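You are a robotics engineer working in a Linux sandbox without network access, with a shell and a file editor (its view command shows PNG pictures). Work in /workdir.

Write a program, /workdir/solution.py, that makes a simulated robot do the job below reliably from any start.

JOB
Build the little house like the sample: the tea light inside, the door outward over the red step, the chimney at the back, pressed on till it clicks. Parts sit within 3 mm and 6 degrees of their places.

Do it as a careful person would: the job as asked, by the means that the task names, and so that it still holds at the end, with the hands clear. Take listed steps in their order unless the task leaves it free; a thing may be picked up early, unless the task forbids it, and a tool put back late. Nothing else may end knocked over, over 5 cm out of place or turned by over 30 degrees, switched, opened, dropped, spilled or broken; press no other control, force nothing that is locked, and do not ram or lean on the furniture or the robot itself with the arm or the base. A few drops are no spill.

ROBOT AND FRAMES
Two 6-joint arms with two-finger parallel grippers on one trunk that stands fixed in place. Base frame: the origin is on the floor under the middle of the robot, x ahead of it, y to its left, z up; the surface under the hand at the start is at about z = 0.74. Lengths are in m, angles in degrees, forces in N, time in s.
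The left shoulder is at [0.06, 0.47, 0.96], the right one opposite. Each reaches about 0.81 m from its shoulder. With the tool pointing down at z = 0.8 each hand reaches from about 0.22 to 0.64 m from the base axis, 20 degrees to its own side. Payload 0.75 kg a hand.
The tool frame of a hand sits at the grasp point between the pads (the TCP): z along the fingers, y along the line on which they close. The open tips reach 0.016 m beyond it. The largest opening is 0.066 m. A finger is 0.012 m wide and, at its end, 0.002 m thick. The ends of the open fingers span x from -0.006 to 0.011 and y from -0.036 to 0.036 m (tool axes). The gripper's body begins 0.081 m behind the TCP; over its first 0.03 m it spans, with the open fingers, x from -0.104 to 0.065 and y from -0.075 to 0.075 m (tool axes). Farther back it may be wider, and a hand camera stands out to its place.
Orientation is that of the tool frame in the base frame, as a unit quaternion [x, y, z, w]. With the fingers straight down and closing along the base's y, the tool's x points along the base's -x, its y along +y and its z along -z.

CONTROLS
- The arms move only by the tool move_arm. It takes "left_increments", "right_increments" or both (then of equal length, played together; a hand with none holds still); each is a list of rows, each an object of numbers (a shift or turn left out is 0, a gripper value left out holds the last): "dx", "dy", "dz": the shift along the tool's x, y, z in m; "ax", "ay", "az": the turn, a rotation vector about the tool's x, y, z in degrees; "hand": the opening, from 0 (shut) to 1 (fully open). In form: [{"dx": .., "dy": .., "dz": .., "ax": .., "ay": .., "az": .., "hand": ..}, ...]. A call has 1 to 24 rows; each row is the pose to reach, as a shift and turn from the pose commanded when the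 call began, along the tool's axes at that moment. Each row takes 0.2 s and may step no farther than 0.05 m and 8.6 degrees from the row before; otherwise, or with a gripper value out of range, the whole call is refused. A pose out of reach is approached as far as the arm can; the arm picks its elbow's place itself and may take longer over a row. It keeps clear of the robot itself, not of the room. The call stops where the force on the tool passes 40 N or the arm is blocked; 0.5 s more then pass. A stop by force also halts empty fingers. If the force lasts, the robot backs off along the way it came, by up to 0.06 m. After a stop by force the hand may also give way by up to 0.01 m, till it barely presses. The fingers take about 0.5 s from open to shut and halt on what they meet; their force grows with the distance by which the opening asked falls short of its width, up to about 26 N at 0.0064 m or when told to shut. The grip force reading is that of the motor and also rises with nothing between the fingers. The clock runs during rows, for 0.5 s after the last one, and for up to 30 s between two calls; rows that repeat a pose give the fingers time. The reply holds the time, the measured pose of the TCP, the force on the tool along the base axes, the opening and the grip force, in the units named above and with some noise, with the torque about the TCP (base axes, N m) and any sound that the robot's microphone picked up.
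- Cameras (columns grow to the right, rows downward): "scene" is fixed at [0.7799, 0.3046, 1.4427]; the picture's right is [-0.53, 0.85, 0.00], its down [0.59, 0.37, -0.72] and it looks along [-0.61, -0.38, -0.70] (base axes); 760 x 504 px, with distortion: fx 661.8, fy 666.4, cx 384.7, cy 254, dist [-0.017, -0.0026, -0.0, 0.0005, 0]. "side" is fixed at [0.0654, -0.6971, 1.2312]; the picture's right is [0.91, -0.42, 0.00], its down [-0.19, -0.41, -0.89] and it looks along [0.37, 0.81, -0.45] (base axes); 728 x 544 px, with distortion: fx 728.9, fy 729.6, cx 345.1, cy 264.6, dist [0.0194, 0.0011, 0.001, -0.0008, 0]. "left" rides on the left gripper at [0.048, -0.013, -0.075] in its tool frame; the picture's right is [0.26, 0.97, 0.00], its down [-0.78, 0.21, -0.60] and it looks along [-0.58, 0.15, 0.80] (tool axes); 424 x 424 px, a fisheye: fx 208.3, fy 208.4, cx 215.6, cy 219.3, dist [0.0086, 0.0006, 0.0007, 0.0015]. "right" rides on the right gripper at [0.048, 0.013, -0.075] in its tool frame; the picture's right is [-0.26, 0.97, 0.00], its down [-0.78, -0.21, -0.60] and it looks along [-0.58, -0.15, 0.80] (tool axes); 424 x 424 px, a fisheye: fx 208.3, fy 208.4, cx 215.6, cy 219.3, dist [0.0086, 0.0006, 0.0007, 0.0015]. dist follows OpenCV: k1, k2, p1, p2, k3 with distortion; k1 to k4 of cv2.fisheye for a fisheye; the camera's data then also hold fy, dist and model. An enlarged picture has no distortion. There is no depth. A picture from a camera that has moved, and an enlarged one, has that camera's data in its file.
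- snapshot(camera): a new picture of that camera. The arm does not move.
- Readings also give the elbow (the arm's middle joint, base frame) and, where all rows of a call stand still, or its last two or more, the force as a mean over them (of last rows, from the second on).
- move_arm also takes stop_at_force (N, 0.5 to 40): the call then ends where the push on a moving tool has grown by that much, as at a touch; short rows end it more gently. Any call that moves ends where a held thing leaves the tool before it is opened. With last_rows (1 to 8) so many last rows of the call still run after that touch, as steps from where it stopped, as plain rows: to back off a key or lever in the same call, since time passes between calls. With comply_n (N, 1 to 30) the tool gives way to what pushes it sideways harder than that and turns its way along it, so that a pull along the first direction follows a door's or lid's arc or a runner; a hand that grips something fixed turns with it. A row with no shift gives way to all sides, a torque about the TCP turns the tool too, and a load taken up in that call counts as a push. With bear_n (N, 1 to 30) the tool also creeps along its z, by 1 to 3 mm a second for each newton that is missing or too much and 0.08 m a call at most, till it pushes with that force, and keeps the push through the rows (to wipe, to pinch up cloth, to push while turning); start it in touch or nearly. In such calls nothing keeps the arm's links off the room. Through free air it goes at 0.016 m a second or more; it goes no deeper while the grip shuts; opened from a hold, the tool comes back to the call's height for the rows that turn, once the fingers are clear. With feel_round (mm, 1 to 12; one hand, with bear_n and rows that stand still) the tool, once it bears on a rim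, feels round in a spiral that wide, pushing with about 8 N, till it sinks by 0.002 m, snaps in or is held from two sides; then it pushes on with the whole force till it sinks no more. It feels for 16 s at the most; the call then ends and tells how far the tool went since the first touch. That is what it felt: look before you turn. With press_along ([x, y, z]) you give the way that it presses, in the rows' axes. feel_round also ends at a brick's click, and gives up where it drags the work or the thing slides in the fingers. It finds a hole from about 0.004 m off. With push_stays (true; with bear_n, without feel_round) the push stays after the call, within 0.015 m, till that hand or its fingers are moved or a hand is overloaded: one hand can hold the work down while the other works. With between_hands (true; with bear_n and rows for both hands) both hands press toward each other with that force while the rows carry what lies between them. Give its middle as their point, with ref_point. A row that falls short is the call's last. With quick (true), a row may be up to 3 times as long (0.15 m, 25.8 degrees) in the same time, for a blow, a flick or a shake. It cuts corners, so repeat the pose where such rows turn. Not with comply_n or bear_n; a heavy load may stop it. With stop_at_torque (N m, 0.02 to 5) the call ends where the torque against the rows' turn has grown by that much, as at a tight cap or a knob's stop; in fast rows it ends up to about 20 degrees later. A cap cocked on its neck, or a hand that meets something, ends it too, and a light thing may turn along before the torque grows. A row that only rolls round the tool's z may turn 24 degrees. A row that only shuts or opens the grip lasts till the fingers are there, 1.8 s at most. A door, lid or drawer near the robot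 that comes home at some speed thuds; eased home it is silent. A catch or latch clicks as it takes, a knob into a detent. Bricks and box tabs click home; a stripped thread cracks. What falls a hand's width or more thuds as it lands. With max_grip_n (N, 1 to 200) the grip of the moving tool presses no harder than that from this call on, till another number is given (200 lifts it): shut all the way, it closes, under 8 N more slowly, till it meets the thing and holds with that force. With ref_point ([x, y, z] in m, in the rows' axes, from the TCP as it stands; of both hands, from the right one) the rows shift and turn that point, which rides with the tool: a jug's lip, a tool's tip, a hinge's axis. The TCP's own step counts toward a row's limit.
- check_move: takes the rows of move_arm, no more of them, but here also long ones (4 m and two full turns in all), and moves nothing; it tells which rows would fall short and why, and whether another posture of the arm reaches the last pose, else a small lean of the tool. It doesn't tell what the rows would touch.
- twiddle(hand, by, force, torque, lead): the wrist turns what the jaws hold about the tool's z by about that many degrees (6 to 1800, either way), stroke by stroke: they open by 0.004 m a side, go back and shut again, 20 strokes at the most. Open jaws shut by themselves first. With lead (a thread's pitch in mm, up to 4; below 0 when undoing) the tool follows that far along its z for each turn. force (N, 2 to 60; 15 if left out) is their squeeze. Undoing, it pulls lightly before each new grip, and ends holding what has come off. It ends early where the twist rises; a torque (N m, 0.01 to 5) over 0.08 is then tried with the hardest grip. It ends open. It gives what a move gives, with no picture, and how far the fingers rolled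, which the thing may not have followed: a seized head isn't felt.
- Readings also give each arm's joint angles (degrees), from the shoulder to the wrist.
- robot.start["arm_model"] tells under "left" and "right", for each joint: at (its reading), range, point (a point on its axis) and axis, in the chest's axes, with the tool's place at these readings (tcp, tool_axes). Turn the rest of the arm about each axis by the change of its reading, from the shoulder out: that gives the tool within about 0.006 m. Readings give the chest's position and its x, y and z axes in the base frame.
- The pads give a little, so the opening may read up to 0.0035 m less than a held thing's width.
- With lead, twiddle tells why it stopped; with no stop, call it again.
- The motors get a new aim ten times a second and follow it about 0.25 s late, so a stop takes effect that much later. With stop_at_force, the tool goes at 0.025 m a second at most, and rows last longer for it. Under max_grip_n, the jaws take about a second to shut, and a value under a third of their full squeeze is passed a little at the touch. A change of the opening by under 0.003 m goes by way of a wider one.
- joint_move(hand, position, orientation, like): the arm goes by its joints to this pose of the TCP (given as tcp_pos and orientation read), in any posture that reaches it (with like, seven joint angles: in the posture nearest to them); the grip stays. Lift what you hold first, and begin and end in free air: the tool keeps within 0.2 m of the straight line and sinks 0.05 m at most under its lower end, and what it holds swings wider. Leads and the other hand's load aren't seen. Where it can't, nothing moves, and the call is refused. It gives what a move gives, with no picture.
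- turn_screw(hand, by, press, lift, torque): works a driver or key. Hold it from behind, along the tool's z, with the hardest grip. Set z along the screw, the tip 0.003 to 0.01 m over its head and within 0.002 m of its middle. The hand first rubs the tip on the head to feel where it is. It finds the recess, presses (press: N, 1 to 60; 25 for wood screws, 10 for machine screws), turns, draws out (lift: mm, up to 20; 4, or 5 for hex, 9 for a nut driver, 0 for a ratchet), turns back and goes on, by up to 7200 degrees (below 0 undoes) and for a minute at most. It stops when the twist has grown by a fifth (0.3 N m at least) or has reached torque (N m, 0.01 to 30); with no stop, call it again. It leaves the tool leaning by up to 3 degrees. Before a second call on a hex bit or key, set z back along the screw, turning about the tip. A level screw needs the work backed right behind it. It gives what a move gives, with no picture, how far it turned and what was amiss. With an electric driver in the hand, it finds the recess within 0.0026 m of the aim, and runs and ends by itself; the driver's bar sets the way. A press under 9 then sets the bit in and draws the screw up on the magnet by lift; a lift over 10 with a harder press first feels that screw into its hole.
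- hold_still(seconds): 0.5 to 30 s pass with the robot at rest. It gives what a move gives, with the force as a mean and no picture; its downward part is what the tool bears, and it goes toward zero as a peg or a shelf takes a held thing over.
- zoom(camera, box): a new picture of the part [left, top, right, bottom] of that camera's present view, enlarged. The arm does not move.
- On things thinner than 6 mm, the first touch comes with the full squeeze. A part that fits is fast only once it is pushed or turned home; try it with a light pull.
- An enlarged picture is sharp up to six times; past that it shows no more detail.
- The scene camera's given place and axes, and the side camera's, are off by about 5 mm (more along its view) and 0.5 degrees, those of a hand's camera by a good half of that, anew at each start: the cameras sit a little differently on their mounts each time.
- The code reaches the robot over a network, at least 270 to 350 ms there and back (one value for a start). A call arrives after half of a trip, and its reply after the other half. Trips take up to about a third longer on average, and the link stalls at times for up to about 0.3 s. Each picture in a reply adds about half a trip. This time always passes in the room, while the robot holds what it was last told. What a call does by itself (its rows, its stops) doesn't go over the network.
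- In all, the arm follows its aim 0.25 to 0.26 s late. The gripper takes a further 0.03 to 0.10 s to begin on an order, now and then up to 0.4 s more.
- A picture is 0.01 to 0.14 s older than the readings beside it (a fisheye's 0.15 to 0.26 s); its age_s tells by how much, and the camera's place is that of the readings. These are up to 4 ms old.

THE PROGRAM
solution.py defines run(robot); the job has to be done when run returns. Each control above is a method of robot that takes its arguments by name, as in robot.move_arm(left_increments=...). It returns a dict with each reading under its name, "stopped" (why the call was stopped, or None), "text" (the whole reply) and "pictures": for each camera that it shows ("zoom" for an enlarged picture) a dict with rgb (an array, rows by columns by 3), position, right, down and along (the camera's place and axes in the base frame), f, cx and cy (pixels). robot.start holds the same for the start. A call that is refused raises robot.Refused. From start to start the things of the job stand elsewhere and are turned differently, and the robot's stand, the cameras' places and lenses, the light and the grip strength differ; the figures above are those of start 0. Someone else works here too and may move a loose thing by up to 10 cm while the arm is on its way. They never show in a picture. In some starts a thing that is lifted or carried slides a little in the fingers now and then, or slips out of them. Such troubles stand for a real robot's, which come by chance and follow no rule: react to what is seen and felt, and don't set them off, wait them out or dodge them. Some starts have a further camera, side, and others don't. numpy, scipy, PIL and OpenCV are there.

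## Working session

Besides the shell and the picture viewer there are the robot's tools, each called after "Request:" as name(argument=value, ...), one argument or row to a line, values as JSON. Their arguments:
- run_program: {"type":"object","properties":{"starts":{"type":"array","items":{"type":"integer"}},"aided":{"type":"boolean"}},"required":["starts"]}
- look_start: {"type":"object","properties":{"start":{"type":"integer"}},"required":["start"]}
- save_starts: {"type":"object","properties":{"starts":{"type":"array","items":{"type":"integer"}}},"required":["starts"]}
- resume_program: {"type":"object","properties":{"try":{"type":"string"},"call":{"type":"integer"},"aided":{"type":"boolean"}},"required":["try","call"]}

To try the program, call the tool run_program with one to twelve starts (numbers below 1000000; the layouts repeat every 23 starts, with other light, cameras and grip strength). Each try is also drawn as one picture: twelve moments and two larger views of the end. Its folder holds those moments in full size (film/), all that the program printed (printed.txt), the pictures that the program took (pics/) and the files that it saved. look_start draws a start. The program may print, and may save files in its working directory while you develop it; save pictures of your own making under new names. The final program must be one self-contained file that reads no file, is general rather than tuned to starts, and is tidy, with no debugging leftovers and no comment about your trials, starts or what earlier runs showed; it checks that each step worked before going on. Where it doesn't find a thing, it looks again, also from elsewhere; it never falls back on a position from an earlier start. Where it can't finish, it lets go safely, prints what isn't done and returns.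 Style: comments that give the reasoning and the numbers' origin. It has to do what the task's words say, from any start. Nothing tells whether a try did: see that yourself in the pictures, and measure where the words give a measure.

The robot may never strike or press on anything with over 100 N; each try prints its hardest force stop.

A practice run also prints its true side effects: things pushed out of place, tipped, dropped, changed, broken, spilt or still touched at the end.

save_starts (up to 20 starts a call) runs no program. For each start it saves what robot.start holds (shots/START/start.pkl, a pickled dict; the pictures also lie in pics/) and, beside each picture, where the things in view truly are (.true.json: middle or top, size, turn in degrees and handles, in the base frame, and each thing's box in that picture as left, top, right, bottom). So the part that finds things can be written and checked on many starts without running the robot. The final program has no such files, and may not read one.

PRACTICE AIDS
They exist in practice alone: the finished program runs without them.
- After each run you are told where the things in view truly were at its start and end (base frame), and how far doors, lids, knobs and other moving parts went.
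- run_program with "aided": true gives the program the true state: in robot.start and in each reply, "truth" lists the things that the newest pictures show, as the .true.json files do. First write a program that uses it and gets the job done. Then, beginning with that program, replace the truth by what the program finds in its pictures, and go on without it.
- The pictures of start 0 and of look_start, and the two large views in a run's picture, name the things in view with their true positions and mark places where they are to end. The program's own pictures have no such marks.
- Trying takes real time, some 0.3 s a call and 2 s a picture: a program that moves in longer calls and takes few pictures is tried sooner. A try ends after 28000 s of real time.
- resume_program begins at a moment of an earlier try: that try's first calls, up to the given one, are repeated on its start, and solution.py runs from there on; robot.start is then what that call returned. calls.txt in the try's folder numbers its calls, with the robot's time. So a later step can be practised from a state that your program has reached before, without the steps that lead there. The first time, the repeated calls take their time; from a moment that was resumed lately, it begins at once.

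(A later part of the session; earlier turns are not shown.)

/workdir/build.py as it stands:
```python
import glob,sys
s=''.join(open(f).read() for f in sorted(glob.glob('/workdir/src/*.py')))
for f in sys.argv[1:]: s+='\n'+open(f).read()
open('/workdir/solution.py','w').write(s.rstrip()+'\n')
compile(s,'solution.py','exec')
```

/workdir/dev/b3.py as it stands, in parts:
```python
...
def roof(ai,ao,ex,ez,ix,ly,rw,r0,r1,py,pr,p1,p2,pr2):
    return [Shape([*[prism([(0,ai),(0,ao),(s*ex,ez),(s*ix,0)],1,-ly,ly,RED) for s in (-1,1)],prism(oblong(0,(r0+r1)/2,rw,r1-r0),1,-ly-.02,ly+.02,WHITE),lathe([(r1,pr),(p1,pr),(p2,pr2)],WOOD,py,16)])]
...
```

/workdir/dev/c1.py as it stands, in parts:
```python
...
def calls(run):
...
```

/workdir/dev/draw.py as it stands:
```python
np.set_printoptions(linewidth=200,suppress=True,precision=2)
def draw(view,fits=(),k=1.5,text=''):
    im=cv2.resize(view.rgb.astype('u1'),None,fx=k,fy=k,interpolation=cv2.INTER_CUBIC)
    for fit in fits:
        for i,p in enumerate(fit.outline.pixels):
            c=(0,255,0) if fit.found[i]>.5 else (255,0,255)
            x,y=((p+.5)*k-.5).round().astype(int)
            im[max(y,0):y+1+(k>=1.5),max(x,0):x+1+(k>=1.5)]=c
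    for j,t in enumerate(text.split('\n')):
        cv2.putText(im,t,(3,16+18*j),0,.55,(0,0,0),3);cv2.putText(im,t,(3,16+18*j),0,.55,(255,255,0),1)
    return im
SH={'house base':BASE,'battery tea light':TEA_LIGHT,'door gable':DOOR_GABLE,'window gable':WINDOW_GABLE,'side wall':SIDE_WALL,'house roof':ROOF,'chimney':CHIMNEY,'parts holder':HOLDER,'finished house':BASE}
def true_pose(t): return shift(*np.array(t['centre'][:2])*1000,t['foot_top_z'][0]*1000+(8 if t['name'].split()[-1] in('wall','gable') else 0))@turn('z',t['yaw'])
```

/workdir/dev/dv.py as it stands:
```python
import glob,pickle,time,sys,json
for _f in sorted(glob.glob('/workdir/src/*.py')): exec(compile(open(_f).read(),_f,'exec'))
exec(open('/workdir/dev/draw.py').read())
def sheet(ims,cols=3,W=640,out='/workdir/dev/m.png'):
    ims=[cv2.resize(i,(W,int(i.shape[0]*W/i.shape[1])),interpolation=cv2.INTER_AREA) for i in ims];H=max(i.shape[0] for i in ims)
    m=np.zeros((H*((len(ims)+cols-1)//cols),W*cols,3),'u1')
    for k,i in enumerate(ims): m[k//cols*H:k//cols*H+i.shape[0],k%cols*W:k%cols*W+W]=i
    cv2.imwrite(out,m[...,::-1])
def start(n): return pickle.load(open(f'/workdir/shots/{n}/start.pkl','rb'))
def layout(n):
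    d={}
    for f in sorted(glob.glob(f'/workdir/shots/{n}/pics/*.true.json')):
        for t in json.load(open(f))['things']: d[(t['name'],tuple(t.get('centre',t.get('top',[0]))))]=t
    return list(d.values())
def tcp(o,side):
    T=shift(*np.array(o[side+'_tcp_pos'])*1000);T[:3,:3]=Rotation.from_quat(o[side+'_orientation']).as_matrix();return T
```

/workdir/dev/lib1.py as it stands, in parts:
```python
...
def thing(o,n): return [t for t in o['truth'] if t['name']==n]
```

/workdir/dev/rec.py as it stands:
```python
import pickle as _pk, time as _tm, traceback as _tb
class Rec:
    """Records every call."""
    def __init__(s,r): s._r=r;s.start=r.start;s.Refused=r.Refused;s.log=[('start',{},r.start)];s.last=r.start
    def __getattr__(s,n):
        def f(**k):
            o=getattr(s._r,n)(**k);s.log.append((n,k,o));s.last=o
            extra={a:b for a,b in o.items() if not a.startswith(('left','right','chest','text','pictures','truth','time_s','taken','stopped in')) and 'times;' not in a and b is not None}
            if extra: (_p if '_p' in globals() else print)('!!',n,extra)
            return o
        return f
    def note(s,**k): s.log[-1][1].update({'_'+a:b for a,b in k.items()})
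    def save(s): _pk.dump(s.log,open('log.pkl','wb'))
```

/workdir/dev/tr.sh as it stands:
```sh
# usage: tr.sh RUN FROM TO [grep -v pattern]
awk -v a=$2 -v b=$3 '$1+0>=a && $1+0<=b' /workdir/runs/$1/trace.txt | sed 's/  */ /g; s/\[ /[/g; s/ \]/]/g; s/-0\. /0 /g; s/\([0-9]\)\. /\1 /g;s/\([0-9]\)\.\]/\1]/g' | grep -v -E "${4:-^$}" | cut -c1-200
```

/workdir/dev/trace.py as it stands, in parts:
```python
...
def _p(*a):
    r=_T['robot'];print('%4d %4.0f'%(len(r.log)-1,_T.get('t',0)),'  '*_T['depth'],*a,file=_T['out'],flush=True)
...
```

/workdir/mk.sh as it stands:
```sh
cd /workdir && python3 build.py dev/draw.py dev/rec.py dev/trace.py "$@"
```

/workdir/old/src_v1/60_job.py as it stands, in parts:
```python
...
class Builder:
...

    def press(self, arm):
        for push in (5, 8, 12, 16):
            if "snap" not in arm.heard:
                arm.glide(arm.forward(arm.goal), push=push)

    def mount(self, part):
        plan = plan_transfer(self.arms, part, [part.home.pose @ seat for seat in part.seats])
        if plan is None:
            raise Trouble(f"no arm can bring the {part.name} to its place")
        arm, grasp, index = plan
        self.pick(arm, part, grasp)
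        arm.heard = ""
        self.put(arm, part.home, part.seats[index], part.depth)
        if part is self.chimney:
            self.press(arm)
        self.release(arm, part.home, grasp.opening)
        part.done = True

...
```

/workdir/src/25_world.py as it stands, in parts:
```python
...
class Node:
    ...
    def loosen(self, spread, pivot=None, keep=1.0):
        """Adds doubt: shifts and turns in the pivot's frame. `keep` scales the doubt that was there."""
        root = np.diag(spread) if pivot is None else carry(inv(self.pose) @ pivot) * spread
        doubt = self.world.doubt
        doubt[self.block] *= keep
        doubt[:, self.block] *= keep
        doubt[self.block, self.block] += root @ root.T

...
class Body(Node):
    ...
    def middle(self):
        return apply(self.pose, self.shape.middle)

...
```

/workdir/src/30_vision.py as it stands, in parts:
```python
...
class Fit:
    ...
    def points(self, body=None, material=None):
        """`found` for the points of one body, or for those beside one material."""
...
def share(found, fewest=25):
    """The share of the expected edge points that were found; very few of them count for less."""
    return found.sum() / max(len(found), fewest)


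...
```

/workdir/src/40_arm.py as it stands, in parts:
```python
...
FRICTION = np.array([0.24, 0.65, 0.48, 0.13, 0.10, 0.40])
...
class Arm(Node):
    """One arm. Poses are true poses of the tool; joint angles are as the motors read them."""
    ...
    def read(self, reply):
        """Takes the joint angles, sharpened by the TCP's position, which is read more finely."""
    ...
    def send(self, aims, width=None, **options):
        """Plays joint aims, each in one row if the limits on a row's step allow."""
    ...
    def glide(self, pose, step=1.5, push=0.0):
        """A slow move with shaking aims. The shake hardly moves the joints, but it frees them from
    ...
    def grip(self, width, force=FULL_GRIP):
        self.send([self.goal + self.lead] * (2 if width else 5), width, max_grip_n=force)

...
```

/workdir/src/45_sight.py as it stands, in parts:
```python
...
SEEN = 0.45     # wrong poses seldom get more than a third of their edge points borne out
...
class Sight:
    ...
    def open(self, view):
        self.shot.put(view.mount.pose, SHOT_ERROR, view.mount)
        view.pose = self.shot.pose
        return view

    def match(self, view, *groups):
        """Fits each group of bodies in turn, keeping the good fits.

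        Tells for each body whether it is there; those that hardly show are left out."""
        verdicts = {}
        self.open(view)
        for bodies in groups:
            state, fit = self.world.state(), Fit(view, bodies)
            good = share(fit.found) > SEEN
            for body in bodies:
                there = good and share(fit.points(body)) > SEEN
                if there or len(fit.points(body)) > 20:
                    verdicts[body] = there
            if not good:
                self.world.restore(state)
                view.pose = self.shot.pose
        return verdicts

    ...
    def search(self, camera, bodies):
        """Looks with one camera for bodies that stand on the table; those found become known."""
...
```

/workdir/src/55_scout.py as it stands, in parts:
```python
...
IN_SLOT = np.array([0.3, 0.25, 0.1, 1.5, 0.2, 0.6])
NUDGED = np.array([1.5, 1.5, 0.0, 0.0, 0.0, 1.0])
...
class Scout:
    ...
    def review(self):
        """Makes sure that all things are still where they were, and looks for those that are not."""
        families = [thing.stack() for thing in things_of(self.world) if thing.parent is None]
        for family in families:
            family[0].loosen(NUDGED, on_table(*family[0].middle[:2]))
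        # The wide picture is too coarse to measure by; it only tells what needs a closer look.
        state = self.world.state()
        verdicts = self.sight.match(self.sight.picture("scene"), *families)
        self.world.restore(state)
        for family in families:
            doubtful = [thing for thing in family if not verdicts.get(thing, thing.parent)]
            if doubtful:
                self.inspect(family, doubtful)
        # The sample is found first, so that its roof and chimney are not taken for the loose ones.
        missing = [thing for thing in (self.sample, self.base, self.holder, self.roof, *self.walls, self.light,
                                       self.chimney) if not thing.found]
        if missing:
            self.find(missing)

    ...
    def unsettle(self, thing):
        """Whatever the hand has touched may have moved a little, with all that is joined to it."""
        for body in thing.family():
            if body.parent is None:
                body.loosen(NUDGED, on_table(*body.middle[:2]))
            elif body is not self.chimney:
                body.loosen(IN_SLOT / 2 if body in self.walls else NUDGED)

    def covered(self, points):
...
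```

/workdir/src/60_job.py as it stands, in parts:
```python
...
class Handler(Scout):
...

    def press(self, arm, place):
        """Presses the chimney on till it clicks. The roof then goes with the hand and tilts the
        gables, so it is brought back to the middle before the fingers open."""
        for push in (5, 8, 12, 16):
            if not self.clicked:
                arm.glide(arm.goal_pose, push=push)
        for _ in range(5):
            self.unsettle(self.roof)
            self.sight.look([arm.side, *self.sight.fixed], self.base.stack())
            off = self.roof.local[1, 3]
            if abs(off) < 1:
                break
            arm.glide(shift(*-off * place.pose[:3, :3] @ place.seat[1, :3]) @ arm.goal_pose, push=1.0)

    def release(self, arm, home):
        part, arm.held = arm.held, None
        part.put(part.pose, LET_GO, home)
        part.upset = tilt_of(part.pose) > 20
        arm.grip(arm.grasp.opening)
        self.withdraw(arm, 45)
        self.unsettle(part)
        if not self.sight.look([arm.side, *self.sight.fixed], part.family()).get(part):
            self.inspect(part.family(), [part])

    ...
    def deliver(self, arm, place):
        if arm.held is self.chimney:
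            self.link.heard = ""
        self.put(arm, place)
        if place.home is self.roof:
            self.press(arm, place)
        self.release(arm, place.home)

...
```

```bash
cd /workdir && sh dev/tr.sh 019_start10 0 999 'see|glide|try |TAKE|PUT|RELEASE|DELIVER' | head -70; grep -c MISS runs/019_*/trace.txt; grep -h MISS runs/019_*/trace.txt | awk '{print $1,$4,substr($0,index($0,"MISS"))}' | head -30
```

```text
 0 0 SURVEY
 7 22 FIND sample,base,holder,roof,tea light,chimney
 40 60 FIND_DOOR
 41 60 cal ('l', array([-1.26, -0.43, 0.34, 1.55, 0.29, -1.78])) ('r', array([-0.1 , 0.13, -0.26, 0.72, -0.77, -2.11]))
 42 60 INSPECT tea light tea light
 43 60 PICK right tea light G(lean 15 hd 60 tip [0 0 10] w37)
 49 69 TROUBLE the tea light is not where it was
 49 69 RECOVER
 50 69 FIND tea light
 60 77 => tea light [406.4 -137.3 757.8] tilt 0 yaw 0 TRUE [403 -140 758] tilt 0 yaw -38.0
 60 77 PICK right tea light G(lean 15 hd 30 tip [0 0 10] w37)
 98 171 => tea light [-0.6 -0.1 0.4 0.3 -0.1 -0.1]
 99 171 SLIDE_BASE [403.9 -40.1 -12.2]
 117 218 => [410.39 -46.65 -13.56]
 118 218 ADVANCE side wall
 118 218 PICK left side wall G(lean 35 hd 0 tip [0 0 45] w6)
 159 316 => side wall [0.3 0.3 0.2 0 0 -0.1]
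 160 316 ADVANCE side wall
 160 316 PICK left side wall G(lean 25 hd 0 tip [-7 0 47] w6)
 198 406 => side wall [-0.3 -0.2 0.3 0.1 0 0]
 199 406 ADVANCE door gable
 199 406 PICK left door gable G(lean 30 hd 0 tip [0 0 74] w6)
 238 500 => door gable [-0.4 0.2 0.3 0 0 0.1]
 239 500 ADVANCE window gable
 239 500 PICK left window gable G(lean 15 hd 0 tip [0 0 74] w6)
 277 591 => window gable [-0.3 0.1 0.2 -0.1 -0.1 -0.1]
 278 591 MEASURE_HOUSE
 290 621 => [0.1 0 0.4 0.4 -0.1 0.9] [0.3 0.2 0.3 0.2 0 -0.2] [0 -0.1 0.4 -0.1 0 -0.3] [-0.4 0 0.4 -0.1 -0.1 -0] [-0.3 0.1 0.2 -0.1 -0.1 -0.2]
 290 621 ADVANCE roof
 290 621 PICK right roof G(lean 5 hd 90 tip [0 0 52] w13)
 306 662 !! move_arm {'stopped': 'stopped in row 12 (right hand): the held thing left the tool; the commanded pose is now the measured one'}
 306 665 TROUBLE the roof slipped out of the fingers
 306 665 RECOVER
 309 671 INSPECT base,tea light,side wall,side wall,door gable,window gable side wall
 315 683 INSPECT chimney chimney
 316 683 FIND roof
 317 691 HUNT roof
 329 706 likely [428 -229 779] tilt 1 3s [318, 319, 323, 326, 329]
 340 724 likely [429 -228 778] tilt 0 3s [330, 331, 334, 337, 340]
 340 724 => roof [427.7 -228.9 777.8] tilt 0 yaw -89 TRUE [426 -229 777] tilt 0 yaw -89.0
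 340 724 => roof [427.7 -228.9 777.8] tilt 0 yaw -89 TRUE [426 -229 777] tilt 0 yaw -89.0
 340 724 MEASURE_HOUSE
 349 746 => [-0.3 -0.4 0.4 0.4 -0.1 0.9] [0.4 0.2 0.3 0.2 0 -0.2] [0.2 -0.2 0.3 -0.5 0 -0.3] [-0.3 0 0.4 -0.1 -0.1 -0] [-0.2 0.1 0.3 -0.1 -0.1 -0.1]
 349 746 ADVANCE roof
 349 746 PICK right roof G(lean 5 hd 90 tip [0 0 52] w13)
 400 861 => roof [-0.2 -0.7 0 -0.1 0.1 0.1]
 401 861 ADVANCE chimney
 401 861 PICK right chimney G(lean 15 hd 120 tip [0 0 11] w18)
 430 926 !! move_arm {'heard': 'snap'}
 431 933 PRESS right P(roof [416 -21 882])
 448 958 => chimney [0 -0.1 0.7 0 -0.2 0.8]
 449 958 MEASURE_HOUSE
 459 978 => [-0.3 -0.4 0.4 0.4 -0.1 0.9] [0.4 0.2 0.3 0.2 0 -0] [0.2 -0.3 0.3 -0.5 0 -0.3] [-0.4 -0.4 0.3 -0.1 -0.1 -0.2] [0 0.2 0.3 0.9 0 -0.8] [-0.1 -1.2 -0.1 0 -0.1 -0.3] [0 -0.1 0.8 0 -0.2 0.7]
 459 978 LEAVE
runs/019_start10/trace.txt:21
runs/019_start6/trace.txt:14
46 right* MISS tea light
47 right MISS tea light
48 scene MISS tea light
49 side MISS tea light
260 left* MISS tea light
261 left MISS tea light
262 scene MISS tea light
267 left MISS tea light
268 scene MISS tea light
276 scene MISS tea light
279 scene MISS tea light
284 right* MISS tea light
285 right MISS tea light
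309 scene* MISS side wall
310 scene MISS tea light,side wall
341 scene MISS tea light,side wall
344 right* MISS side wall
345 right MISS tea light
422 scene MISS chimney
427 scene MISS chimney
437 scene MISS window gable
234 left* MISS tea light
235 left MISS tea light
236 scene MISS tea light
237 side MISS tea light
242 left MISS tea light
243 scene MISS tea light
244 side MISS tea light
252 scene MISS tea light
255 scene MISS tea light
```

View /workdir/runs/019_start10/film.png

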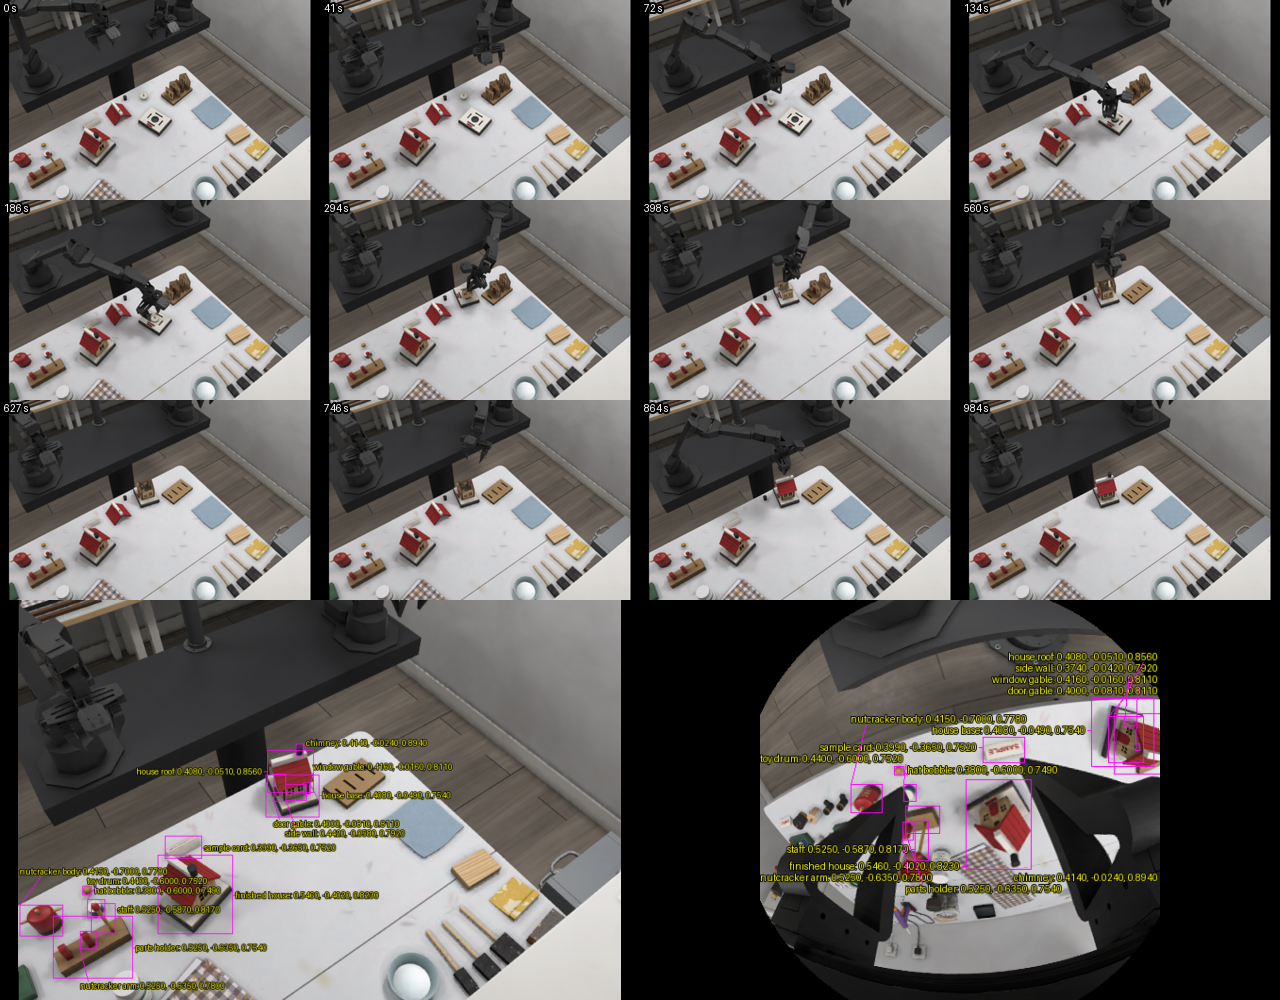

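```bash
cd /workdir && cat > dev/th.py <<'EOF'
# usage: th.py RUN NAME [FROM] : history of a thing's true place relative to the base
import pickle,sys,numpy as np
l=pickle.load(open(f'/workdir/runs/{sys.argv[1]}/log.pkl','rb'));last=None;B=None
for i,(n,k,o) in enumerate(l):
    T=o.get('truth',[]);B=next((t for t in T if t['name']=='house base'),B);row=[]
    for t in T:
        if any(x in t['name'] for x in sys.argv[2].split(',')) and B:
            d=(np.array(t['centre'])-B['centre'])*1000;z=(d[0]+1j*d[1])*np.exp(-1j*np.radians(B['yaw']))
            row.append('%s %.1f %.1f z%.0f t%d y%d'%(t['name'][:9],z.real,z.imag,t['centre'][2]*1000-740,t['tilt'],(t['yaw']-B['yaw']+180)%360-180))
    if row and row!=last and i>=int((sys.argv+[0])[3]): print(i,' | '.join(row));last=row
EOF
python3 dev/th.py 019_start10 gable,roof 270 | tail -32; sh dev/tr.sh 019_start10 366 460 'scene|side [a-z]*\+|side roof|side chim' | cut -c1-130
```

```text
270 door gabl -0.8 -32.0 z71 t0 y0 | window ga -1.1 31.6 z72 t1 y0 | house roo 60.0 -170.9 z37 t0 y-76
271 door gabl -0.8 -32.0 z71 t0 y0 | window ga -0.2 31.8 z71 t0 y0 | house roo 60.0 -170.9 z37 t0 y-76
306 door gabl -0.8 -32.0 z71 t0 y0 | window ga -0.2 31.8 z71 t0 y0 | house roo 58.0 -171.3 z37 t0 y-76
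364 door gabl -0.8 -32.0 z71 t0 y0 | window ga -0.2 31.8 z71 t0 y0 | house roo 58.3 -172.3 z38 t0 y-76
365 door gabl -0.8 -32.0 z71 t0 y0 | window ga -0.2 31.8 z71 t0 y0 | house roo 56.8 -170.6 z55 t0 y-76
369 door gabl -0.8 -32.0 z71 t0 y0 | window ga -0.2 31.8 z71 t0 y0 | house roo -2.9 -0.7 z166 t0 y0
370 door gabl -0.8 -32.0 z71 t0 y0 | window ga -0.2 31.8 z71 t0 y0 | house roo -2.9 -0.7 z129 t0 y0
374 door gabl -0.8 -32.0 z71 t0 y0 | window ga -0.2 31.8 z71 t0 y0 | house roo -2.9 -0.7 z129 t1 y0
375 door gabl -0.6 -33.0 z71 t0 y0 | window ga -0.2 31.8 z71 t0 y0 | house roo 0.4 -1.9 z120 t0 y0
376 door gabl -0.8 -32.0 z71 t0 y0 | window ga -0.4 32.8 z71 t1 y0 | house roo 1.5 2.4 z122 t1 y0
377 door gabl -0.4 -34.0 z71 t2 y0 | window ga -0.2 31.8 z71 t0 y0 | house roo -0.1 -4.1 z116 t1 y0
378 door gabl -0.8 -32.0 z71 t0 y0 | window ga -0.2 31.8 z71 t0 y0 | house roo 0.0 0.0 z122 t0 y0
382 door gabl -0.8 -32.0 z71 t0 y-1 | window ga -0.2 31.8 z71 t0 y-1 | house roo 0.0 0.0 z116 t0 y0
383 door gabl -0.6 -33.0 z71 t0 y-1 | window ga -0.2 31.8 z71 t0 y-1 | house roo -0.7 -1.2 z120 t0 y0
387 door gabl 0.4 -32.8 z71 t0 y-1 | window ga -0.2 31.8 z71 t0 y-1 | house roo 0.4 -1.9 z116 t0 y0
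388 door gabl -0.6 -33.0 z71 t0 y-1 | window ga -0.2 31.8 z71 t0 y-1 | house roo -0.7 -1.2 z119 t0 y0
389 door gabl 0.4 -32.8 z71 t0 y-1 | window ga -0.2 31.8 z71 t0 y0 | house roo 0.0 0.0 z118 t0 y0
390 door gabl 0.4 -32.8 z71 t0 y-1 | window ga -0.2 31.8 z71 t0 y0 | house roo 0.2 -1.0 z121 t0 y0
394 door gabl 0.4 -32.8 z71 t0 y-1 | window ga -0.2 31.8 z71 t0 y0 | house roo 0.2 -1.0 z117 t0 y0
395 door gabl -0.6 -33.0 z71 t0 y-1 | window ga -0.2 31.8 z71 t0 y0 | house roo 0.2 -1.0 z116 t0 y0
429 door gabl -0.6 -33.0 z71 t0 y0 | window ga 0.8 32.0 z71 t1 y-1 | house roo 0.2 -1.0 z116 t0 y-1
430 door gabl -0.6 -33.0 z71 t1 y0 | window ga 0.1 30.8 z71 t1 y-1 | house roo -0.5 -2.2 z115 t0 y0
431 door gabl -0.4 -34.0 z71 t1 y-1 | window ga 0.1 30.8 z71 t1 y-1 | house roo -0.3 -3.1 z116 t0 y0
433 door gabl -0.4 -34.0 z71 t1 y0 | window ga 0.1 30.8 z71 t1 y-1 | house roo -0.3 -3.1 z116 t0 y0
435 door gabl -0.6 -33.0 z71 t0 y0 | window ga 0.1 34.9 z71 t5 y0 | house roo 0.5 2.2 z116 t0 y-1
436 door gabl -0.6 -33.0 z71 t0 y0 | window ga 0.1 34.9 z71 t5 y0 | house roo -0.4 1.9 z116 t0 y-1
437 door gabl -0.6 -33.0 z71 t0 y0 | window ga 0.1 34.9 z71 t4 y0 | house roo -0.4 1.9 z116 t0 y-1
439 door gabl -0.6 -33.0 z71 t0 y0 | window ga 0.4 34.0 z71 t2 y0 | house roo 0.4 -1.9 z116 t0 y0
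443 door gabl -0.6 -33.0 z71 t0 y0 | window ga 0.4 34.0 z71 t2 y0 | house roo 0.4 -1.9 z116 t0 y-1
 366 792 see right roof 0.86/287 [0.2 0.3 0 -0.2 0 -0] 
 368 792 DELIVER right P(base [410 -49 818])
 368 792 PUT right P(base [410 -49 818])
 371 801 see right* sample+ 0.85/159 [0.1 0.8 -0.2 0.2 0 0] 
 372 801 see right base+ 0.90/113 [-0.3 0.3 0.3 0 0.1 0.1] | roof 0.81/280 [0 -0.1 -0.4 -0.2 0.1 0] 
 376 809 glide [1.8 3 0.9] push 0 w 13.4 z 83.0
 377 812 glide [-1 -3.5 -4.9] push 0 w 13.4 z 83.0
 378 816 glide [-0.3 0.9 0.8] push 0 w 13.4 z 83.0
 379 816 see right base+ 0.85/118 [-0.2 0.2 -0.1 0 0 -0] | roof 0.81/271 [-0.1 -0.1 0.3 -0.2 0.1 0.1] 
 382 824 glide [0.2 1.2 0.3] push 0.3 w 13.4 z 78.0
 383 828 glide [-0.7 -0.5 -0.7] push 0 w 13.4 z 83.0
 384 828 see right base+ 0.89/107 [0 0.1 0 0 0 -0] | roof 0.79/284 [0 -0.4 -0.2 -0.4 0 0.1] 
 387 835 glide [-0.3 -1.1 0.6] push 0.3 w 13.4 z 78.0
 388 839 glide [-1.1 -1 -1.2] push 0 w 13.4 z 83.0
 389 842 glide [0.7 1.1 -2.5] push 0 w 13.4 z 83.0
 390 846 glide [0.7 0.2 0.2] push 0 w 13.4 z 83.0
 391 846 see right base+ 0.85/124 [0.3 -0.1 0.1 0 0 0] | roof 0.81/271 [-0.1 -0.2 -0.1 -0.3 0 0.1] 
 394 854 glide [-0.1 -0.8 1.1] push 0.3 w 13.4 z 78.0
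 394 854 RELEASE right base
 396 860 glide [0.8 1.1 3.4] push 0 w 26.4 z 153.2
 398 861 see right base+ 0.87/475 [0 -0.2 -0.1 0 0 -0] 
 400 861 => roof [-0.2 -0.7 0 -0.1 0.1 0.1]
 401 861 ADVANCE chimney
 401 861 PICK right chimney G(lean 15 hd 120 tip [0 0 11] w18)
 401 861 TAKE right chimney G(lean 15 hd 120 tip [0 0 11] w18)
 404 871 see right* sample+ 0.96/322 [-1 0.2 -2 0 0.3 -0] 
 405 871 see right chimney 1.00/89 [-0.3 0 0.7 -0.1 -0.1 -0] 
 407 878 glide [0.7 1.8 4] push 0 w 32.8 z 30.3
 408 881 glide [-0.4 -1.4 1.3] push 0 w 32.8 z 30.3
 409 885 glide [0.2 0.1 0.1] push 0 w 32.8 z 30.3
 410 885 see right chimney 1.00/93 [-0.5 0.2 0.3 0 0 0.1] 
 411 889 glide [0.8 -0.6 -0.4] push 0 w 32.8 z 22.6
 412 894 glide [-0.8 -0.2 0.3] push 0 w 32.8 z 11.0
 414 902 glide [0.7 0.7 0.2] push 0 w 16.9 z 19.7
 415 902 see right chimney 0.98/55 [-0.1 -0.2 0.4 -0.1 0 0] 
 417 902 DELIVER right P(roof [416 -21 882])
 417 902 PUT right P(roof [416 -21 882])
 420 910 see right* sample+ 0.99/570 [0.8 0.3 0.3 0 0 0.1] 
 421 910 see right base+ 0.93/283 [0 0.8 0.5 0.1 0.1 0.1] | chimney 0.97/56 [0.2 0 -0.6 0.1 0 0.1] 
 425 918 glide [-0.7 -1 1.3] push 0 w 16.9 z 157.9
 426 918 see right base+ 0.93/270 [-0.1 0.1 -0.2 0 0.1 -0] | chimney 0.99/55 [-0.2 0.3 0.2 0 0 0.1] 
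 429 926 glide [0.4 -0.4 -2.9] push 2 w 16.9 z 151.8
 430 926 !! move_arm {'heard': 'snap'}
 431 933 glide [-0.6 -2.1 0] push 2.5 w 16.4 z 141.8
 431 933 PRESS right P(roof [416 -21 882])
 432 933 see right base+ 0.92/390 [-0.3 -0.1 0.1 0 0 -0] 
 435 940 glide [0.6 1.2 -0] push 1 w 16.4 z 141.8
 436 940 see right base+ 0.88/401 [-0.1 3.2 0.2 0 0 0] 
 439 947 glide [0.4 -0.5 -0.3] push 1 w 16.8 z 141.8
 440 947 see right base+ 0.92/376 [0.3 -2.3 0.3 0 0 0] 
 442 947 RELEASE right roof
 444 956 glide [-1.7 0.3 -2.4] push 0 w 31.7 z 172.2
 446 958 see right base+ 0.93/464 [0 -0.1 0.3 0.1 0.1 -0] 
 448 958 => chimney [0 -0.1 0.7 0 -0.2 0.8]
 449 958 MEASURE_HOUSE
 454 967 see right* sample+ 0.91/528 [0.5 0.6 -0.3 0.1 -0.1 -0.1] 
 455 967 see right base+ 0.93/689 [0.1 0.5 0.5 0.1 0.1 -0] 
 458 978 see left* sample+ 0.92/932 [0 -0.4 -0.9 0.2 0.1 0.2] 
 459 978 see left base+ 0.85/813 [0.6 0.2 -0.3 0 0 -0.1] 
 459 978 => [-0.3 -0.4 0.4 0.4 -0.1 0.9] [0.4 0.2 0.3 0.2 0 -0] [0.2 -0.3 0.3 -0.5 0 -0.3] [-0.4 -0.4 0.3 -0.1 -0.1 -0.2] [0 0.2 0
 459 978 LEAVE
```

```bash
cd /workdir && cat > dev/c7.py <<'EOF'
# scatter of free-air glides by run and arm
import sys,glob,re,numpy as np
np.set_printoptions(precision=1,suppress=True)
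for f in sorted(glob.glob(f'/workdir/runs/{sys.argv[1]}*/trace.txt')):
    R={'left':[],'right':[]};side='left';prev=0
    for l in open(f):
        m=re.search(r'(TAKE|PUT|RELEASE) (left|right)',l)
        if m: side=m[2];prev=0;on=m[1]!='RELEASE'
        m=re.search(r'glide \[(.*?)\] push 0 ',l)
        if m and int(l.split()[0])>30 and 'on' in globals() and on: R[side].append([prev,*map(float,m[1].split())]);prev+=1
    o=[]
    for s,r in R.items():
        r=np.array(r)
        if len(r): o+=[s[0],len(r),'first',np.sqrt((r[r[:,0]==0,1:]**2).mean(0)),'later',np.sqrt((r[r[:,0]>0,1:]**2).mean(0))]
    print(f.split('/')[-2],*o)
EOF
python3 dev/c7.py 015; python3 dev/c7.py 019; cat dev/c5.py; grep -n SHAKE old/src_v1/40_arm.py
```

```text
015_start1 l 21 first [0.7 1.2 1.7] later [0.9 0.8 1.1] r 28 first [0.8 1.2 1.8] later [1.4 1.6 1.2]
015_start10 l 35 first [1.5 1.2 2.7] later [1.3 1.3 2.3] r 19 first [1.4 1.3 4. ] later [1.7 1.7 2.6]
015_start12 l 25 first [1.3 1.1 2. ] later [0.7 1.2 1. ] r 22 first [0.6 0.8 3. ] later [3.1 2.6 2.1]
015_start13 l 31 first [1.  1.3 2.1] later [1.  1.1 1.7] r 31 first [1.5 0.7 1.6] later [1.6 1.4 2.4]
015_start14 l 41 first [0.7 1.4 1. ] later [2.1 1.5 1.7] r 12 first [0.1 1.  1.5] later [0.4 0.9 0.8]
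015_start17 l 19 first [1.2 0.9 1.4] later [0.6 0.7 1.5] r 26 first [0.7 0.9 1.2] later [2.5 2.  1.8]
015_start3 l 41 first [0.8 1.  1.9] later [1.  0.9 1. ] r 17 first [0.5 1.2 1.9] later [4.6 3.4 2.9]
015_start4 r 19 first [1.  0.8 1.1] later [2.6 3.1 1.1]
015_start6 l 7 first [1.3 0.9 1.7] later [0.5 1.3 1.4] r 41 first [1.  1.2 1.7] later [1.5 2.1 1.5]
015_start7 l 29 first [1.2 1.1 0.9] later [0.8 1.  1.7] r 30 first [0.6 1.  3. ] later [1.7 1.8 2. ]
015_start8 r 5 first [0.2 2.8 1.9] later [0.5 0.9 1. ]
015_start9 l 46 first [1.9 1.6 2.7] later [1.1 1.4 3.5] r 38 first [1.6 1.8 1.8] later [3.  2.2 2.4]
019_start10 l 45 first [1.8 1.9 3.5] later [1.3 1.4 2.3] r 45 first [1.  1.5 1.8] later [1.5 1.5 1.5]
019_start6 l 10 first [0.7 0.4 3.1] later [0.4 1.4 1.7] r 51 first [0.7 1.3 1.7] later [1.6 1.8 1. ]
__name__='x';exec(open('/workdir/dev/c1.py').read())
import re,os
X=[]
for d in sorted(glob.glob('/workdir/runs/015*')):
    run=os.path.basename(d);free={int(l.split()[0]) for l in open(d+'/trace.txt') if 'glide' in l and 'push 0 ' in l}
    for x in calls(run):
        e=x['q']-x['Q'][-1]
        if x['i'] in free and np.abs(e).max()<1:
            a=x['a'];J=a.joints.jacobian(x['q']);T=a.joints.forward(x['q'])
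            lev=-np.degrees(T[2,:3]@J[:3])/200
            X.append((int(run.split('start')[1])*2+(x['side']=='left'),*x['q'],*(e+a.sag(x['q'])),*lev))
X=np.array(X);np.save('/workdir/dev/sag.npy',X);r,q,e,lev=X[:,0],X[:,1:7],X[:,7:13],X[:,13:]
up,fo=np.sin(np.radians(q[:,1]+11.227)),np.sin(np.radians(q[:,1]+q[:,2]));hand=lev[:,2]-1.5*fo
for j,F in((1,[up,fo,hand]),(2,[fo,hand]),(3,[lev[:,3]]),(4,[lev[:,4]]),(4,[lev[:,4],up*0+1]),(3,[lev[:,3],np.sin(np.radians(q[:,5]))]),(4,[lev[:,4],np.cos(np.radians(q[:,5]))])):
    A=np.array(F).T;c=np.linalg.lstsq(A,e[:,j],rcond=None)[0];res=e[:,j]-A@c
    print(j,c,'sd %.3f -> %.3f'%(e[:,j].std(),res.std()),'between runs %.3f'%np.std([res[r==k].mean() for k in np.unique(r) if (r==k).sum()>10]))
11:SHAKE = FRICTION * (2.6, -2.8, 2.7, 3.3, 3.3, 2.2)     # the motors' lag passes on about a third of it
190:        self.send([goal + SHAKE * (-1) ** i * size for i, (goal, size) in enumerate(zip(goals + goals[-1:] * 12, sizes))])
```

```bash
cd /workdir && cat dev/c1.py && cat > dev/c8.py <<'EOF'
__name__='x';exec(open('/workdir/dev/c1.py').read())
for run in sys.argv[1:]:
    free={int(l.split()[0]) for l in open(f'/workdir/runs/{run}/trace.txt') if 'glide' in l and 'push 0 ' in l}
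    C=list(calls(run))
    for side in('left','right'):
        E=np.array([x['q']-x['Q'][-1] for x in C if x['i'] in free and x['side']==side]);d=np.diff(E,axis=0)
        print(run,side,len(E),'sd',E.std(0),'robust succ',np.median(np.abs(d),0)*1.05)
    if run=='019_start10':
        for x in C:
            if 370<=x['i']<=390 or 406<=x['i']<=412: print(x['i'],len(x['Q']),x['q']-x['Q'][-1],x['q'].round())
EOF
python3 dev/c8.py 019_start10 019_start6 015_start10 015_start6
```

```text
exec(open('/workdir/dev/dv.py').read())
def calls(run):
    log=pickle.load(open(f'/workdir/runs/{run}/log.pkl','rb'));W=World();out=[]
    for side in('left','right'):
        class R: start=log[0][2]
        a=Arm(R,W,side);aim=a.aim
        for i,(n,k,o) in enumerate(log):
            if n=='move_arm' and side+'_increments' in k:
                P=[aim@from_six(np.array([r[x] for x in('dx','dy','dz','ax','ay','az')])*(1e3,1e3,1e3,1,1,1)) for r in k[side+'_increments']]
                Q=a.joints.inverse(np.array(P));Q=np.array([q+a.sag(q) for q in Q]);q0=a.joints.readings;a.read(o);aim=P[-1]
                if o['stopped']: aim=a.joints.forward(a.joints.readings-a.sag(a.joints.readings))
                out.append(dict(i=i,side=side,Q=Q,q0=q0,q=a.joints.readings,F=a.force,a=a,t=o['time_s']))
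    return out
if __name__=='__main__':
  D=[];C=[]
  for run in sys.argv[1:]:
    c=calls(run);grp=[]
    def flush():
        if len(grp)>=3:
            e=np.array([g['q']-g['Q'][-1] for g in grp]);d=(e-e.mean(0))*np.sqrt(len(e)/(len(e)-1));D.extend(d)
            g=grp[0];J=g['a'].joints.jacobian(g['q']);T=turn('z',-g['a'].joints.sign*g['q'][0])@g['a'].joints.forward(g['q']);T[:3,3]=0;C.extend(d@(carry(T)@J).T)
            print(run[-7:],g['i'],g['side'][0],g['q'].round(),len(e),'mean',e.mean(0))
    for x in c:
        gl=len(x['Q'])>=11 and np.abs(x['Q'][-2]-x['Q'][-3])[1]>.8
        if gl and np.abs(x['Q'][-1]-x['q0']).max()<1.2 and len(x['Q'])<=13 and (not grp or np.abs(x['q']-grp[0]['q']).max()<3): grp.append(x)
        else: flush();grp=[]
  D=np.array(D);C=np.array(C);print(len(D),'joint sd',D.std(0).round(3)*100,'cart sd (radial,tang,z)',C.std(0));print(np.corrcoef(D.T));print(np.corrcoef(C.T))Traceback (most recent call last):
  File "/workdir/dev/c8.py", line 4, in <module>
    C=list(calls(run))
           ~~~~~^^^^^
  File "<string>", line 12, in calls
AttributeError: 'Arm' object has no attribute 'force'
```

```bash
cd /workdir && sed -i 's/F=a.force,//' dev/c1.py && python3 dev/c8.py 019_start10 019_start6 015_start10 015_start6 | sed 's/  */ /g'
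```

```text
019_start10 left 51 sd [0.09 0.19 0.35 0.24 0.24 0.21] robust succ [0.08 0.19 0.43 0.16 0.26 0.27]
019_start10 right 50 sd [0.22 0.23 0.32 0.16 0.28 0.24] robust succ [0.09 0.18 0.2 0.15 0.29 0.14]
370 4 [ 0.18 -1.02 0.43 -0.22 -0.32 0.44] [ 50. 40. 60. 1. 77. -25.]
375 3 [ 0.39 -0.87 0.25 -0.21 -0.21 0.24] [ 50. 40. 61. 2. 75. -26.]
376 13 [ 0.31 0.02 -0.07 -0.18 -0.43 0.13] [ 50. 40. 60. 1. 75. -25.]
377 13 [ 0.11 0.12 0.77 -0.14 -0.43 0.06] [ 50. 40. 62. 2. 75. -25.]
378 13 [ 0.25 -0.06 0.33 -0.05 -0.36 0.34] [ 50. 40. 61. 2. 75. -25.]
382 23 [ 0.27 -0.03 0.24 -0.08 -0.48 0.16] [ 50. 40. 62. 2. 74. -25.]
383 14 [ 0.23 0.04 0.4 -0.08 -0.25 0.21] [ 50. 40. 61. 2. 75. -25.]
387 22 [ 0.17 -0.14 0.43 -0.1 -0.12 0.09] [ 50. 40. 62. 2. 74. -25.]
388 14 [ 0.24 0.06 0.52 -0.1 -0.18 0.14] [ 50. 40. 62. 2. 74. -25.]
389 13 [ 0.25 0.39 0.3 -0.09 -0.51 0.22] [ 50. 40. 61. 2. 74. -25.]
390 13 [ 0.21 -0.1 0.85 -0.11 -0.89 0.14] [ 50. 40. 62. 2. 74. -25.]
406 7 [ 0.12 -0.96 0.21 -0.14 -0.43 0.33] [ 40. 31. 102. 20. 46. -91.]
407 13 [ 0.32 -0.13 0.04 0.02 -0.2 0.3 ] [ 40. 31. 101. 20. 47. -90.]
408 13 [ 0.23 -0.19 0.29 -0.26 -0.11 0.32] [ 40. 31. 102. 20. 47. -90.]
409 13 [ 0.3 -0.07 0.26 -0.16 -0.42 0.27] [ 40. 31. 102. 20. 46. -90.]
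411 14 [ 0.22 0.16 -0.07 -0.42 -0.02 0.4 ] [ 40. 33. 101. 20. 46. -91.]
412 21 [ 0.26 -0.07 0.27 -0.16 -0.23 0.29] [ 40. 34. 102. 21. 44. -91.]
019_start6 left 13 sd [0.11 0.16 0.21 0.19 0.24 0.23] robust succ [0.04 0.18 0.19 0.13 0.21 0.16]
019_start6 right 59 sd [0.16 0.16 0.24 0.18 0.21 0.15] robust succ [0.04 0.12 0.15 0.12 0.22 0.11]
015_start10 left 39 sd [0.08 0.2 0.4 0.24 0.31 0.16] robust succ [0.08 0.22 0.39 0.12 0.24 0.16]
015_start10 right 20 sd [0.17 0.22 0.48 0.13 0.3 0.15] robust succ [0.09 0.19 0.41 0.15 0.34 0.18]
015_start6 left 8 sd [0.05 0.09 0.12 0.16 0.16 0.1 ] robust succ [0.05 0.12 0.17 0.18 0.22 0.12]
015_start6 right 46 sd [0.15 0.13 0.21 0.22 0.19 0.13] robust succ [0.04 0.18 0.21 0.16 0.24 0.13]
```

```bash
cd /workdir && cat > dev/ed.py <<'EOF'
import os;os.chdir('/workdir')
def sub(f,a,b,n=1):
    import glob;f=f if '/' in f else glob.glob(f'src/{f}*')[0]
    s=open(f).read();assert s.count(a)>=1,(f,a);open(f,'w').write(s.replace(a,b) if n==0 else s.replace(a,b,n))
def cut(f,a,b,new):
    import glob;f=f if '/' in f else glob.glob(f'src/{f}*')[0]
    s=open(f).read();i=s.index(a);j=s.index(b,i+1) if b else len(s);open(f,'w').write(s[:i]+new+s[j:])
EOF
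python3 - <<'EOF'
exec(open('/workdir/dev/ed.py').read())
cut('60','    def press(','    def release(','''    def press(self, arm):
        """Presses the chimney on till it clicks. The hand may drag the roof, so that is judged anew."""
        self.roof.done = False
        for push in (5, 8, 12, 16):
            if not self.clicked:
                arm.glide(arm.goal_pose, push=push)

''')
sub('60','self.press(arm, place)','self.press(arm)')
sub('45','''                there = good and share(fit.points(body)) > SEEN
                if there or len(fit.points(body)) > 20:
                    verdicts[body] = there
''','''                found = fit.points(body) * good
                if share(found) > SEEN or len(found) > 20 and share(found) < GONE:
                    verdicts[body] = share(found) > SEEN
''')
sub('45','SURE = ','GONE = 0.2      # even in deep shade, more are found of a thing that is there\nSURE = ')
sub('55','''            doubtful = [thing for thing in family if not verdicts.get(thing, thing.parent)]
''','''            doubtful = [thing for thing in family if not verdicts.get(thing, thing.parent)
                        and not (thing is self.light and thing.done)]   # the walls shade it too much
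''')
sub('55','''            elif body is not self.chimney:
                body.loosen(IN_SLOT / 2 if body in self.walls else NUDGED)
''','''            elif body in self.walls or body is self.roof:
                body.loosen(NUDGED if body is self.roof else IN_SLOT * (0.5, 0.3, 0, 1, 0, 0.5))
''')
EOF
cat > dev/inject.py <<'EOF'
# development only: opens the fingers on purpose during a carry, to exercise the recovery
_I={}
_follow=Arm.follow
def _inj_follow(s,goals):
    if not _I:
        _I['r']=r=np.random.default_rng(SALT+int(abs(sum(s.link.start['left_tcp_pos']))*1e4));_I['names']=list(r.choice(DROPS,min(NDROP,len(DROPS)),replace=False));print('inject',*_I['names'])
    if s.held and s.held.name in _I['names'] and len(goals)>6:
        _I['names']=[n for n in _I['names'] if n!=s.held.name];k=_I['r'].integers(1,len(goals)-1)
        aims=[]
        for goal in goals[:k+2]:
            s.lead=np.clip(s.lead+6*(goal-s.goal),-FRICTION,FRICTION);s.goal=goal;aims.append(goal+s.lead)
        s.send(aims[:k]);_p('INJECT',s.held.name,k,len(goals),s.held.middle.round())
        try: s.send(aims[k:],s.width+7)
        except Trouble: s.grip(0);raise
        s.grip(0)
    _follow(s,goals)
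Arm.follow=_inj_follow
EOF
echo "SALT=1;NDROP=2;DROPS=['tea light','side wall','door gable']" > dev/cfg.py; sh mk.sh dev/cfg.py dev/inject.py
```

```text
(no output)
```

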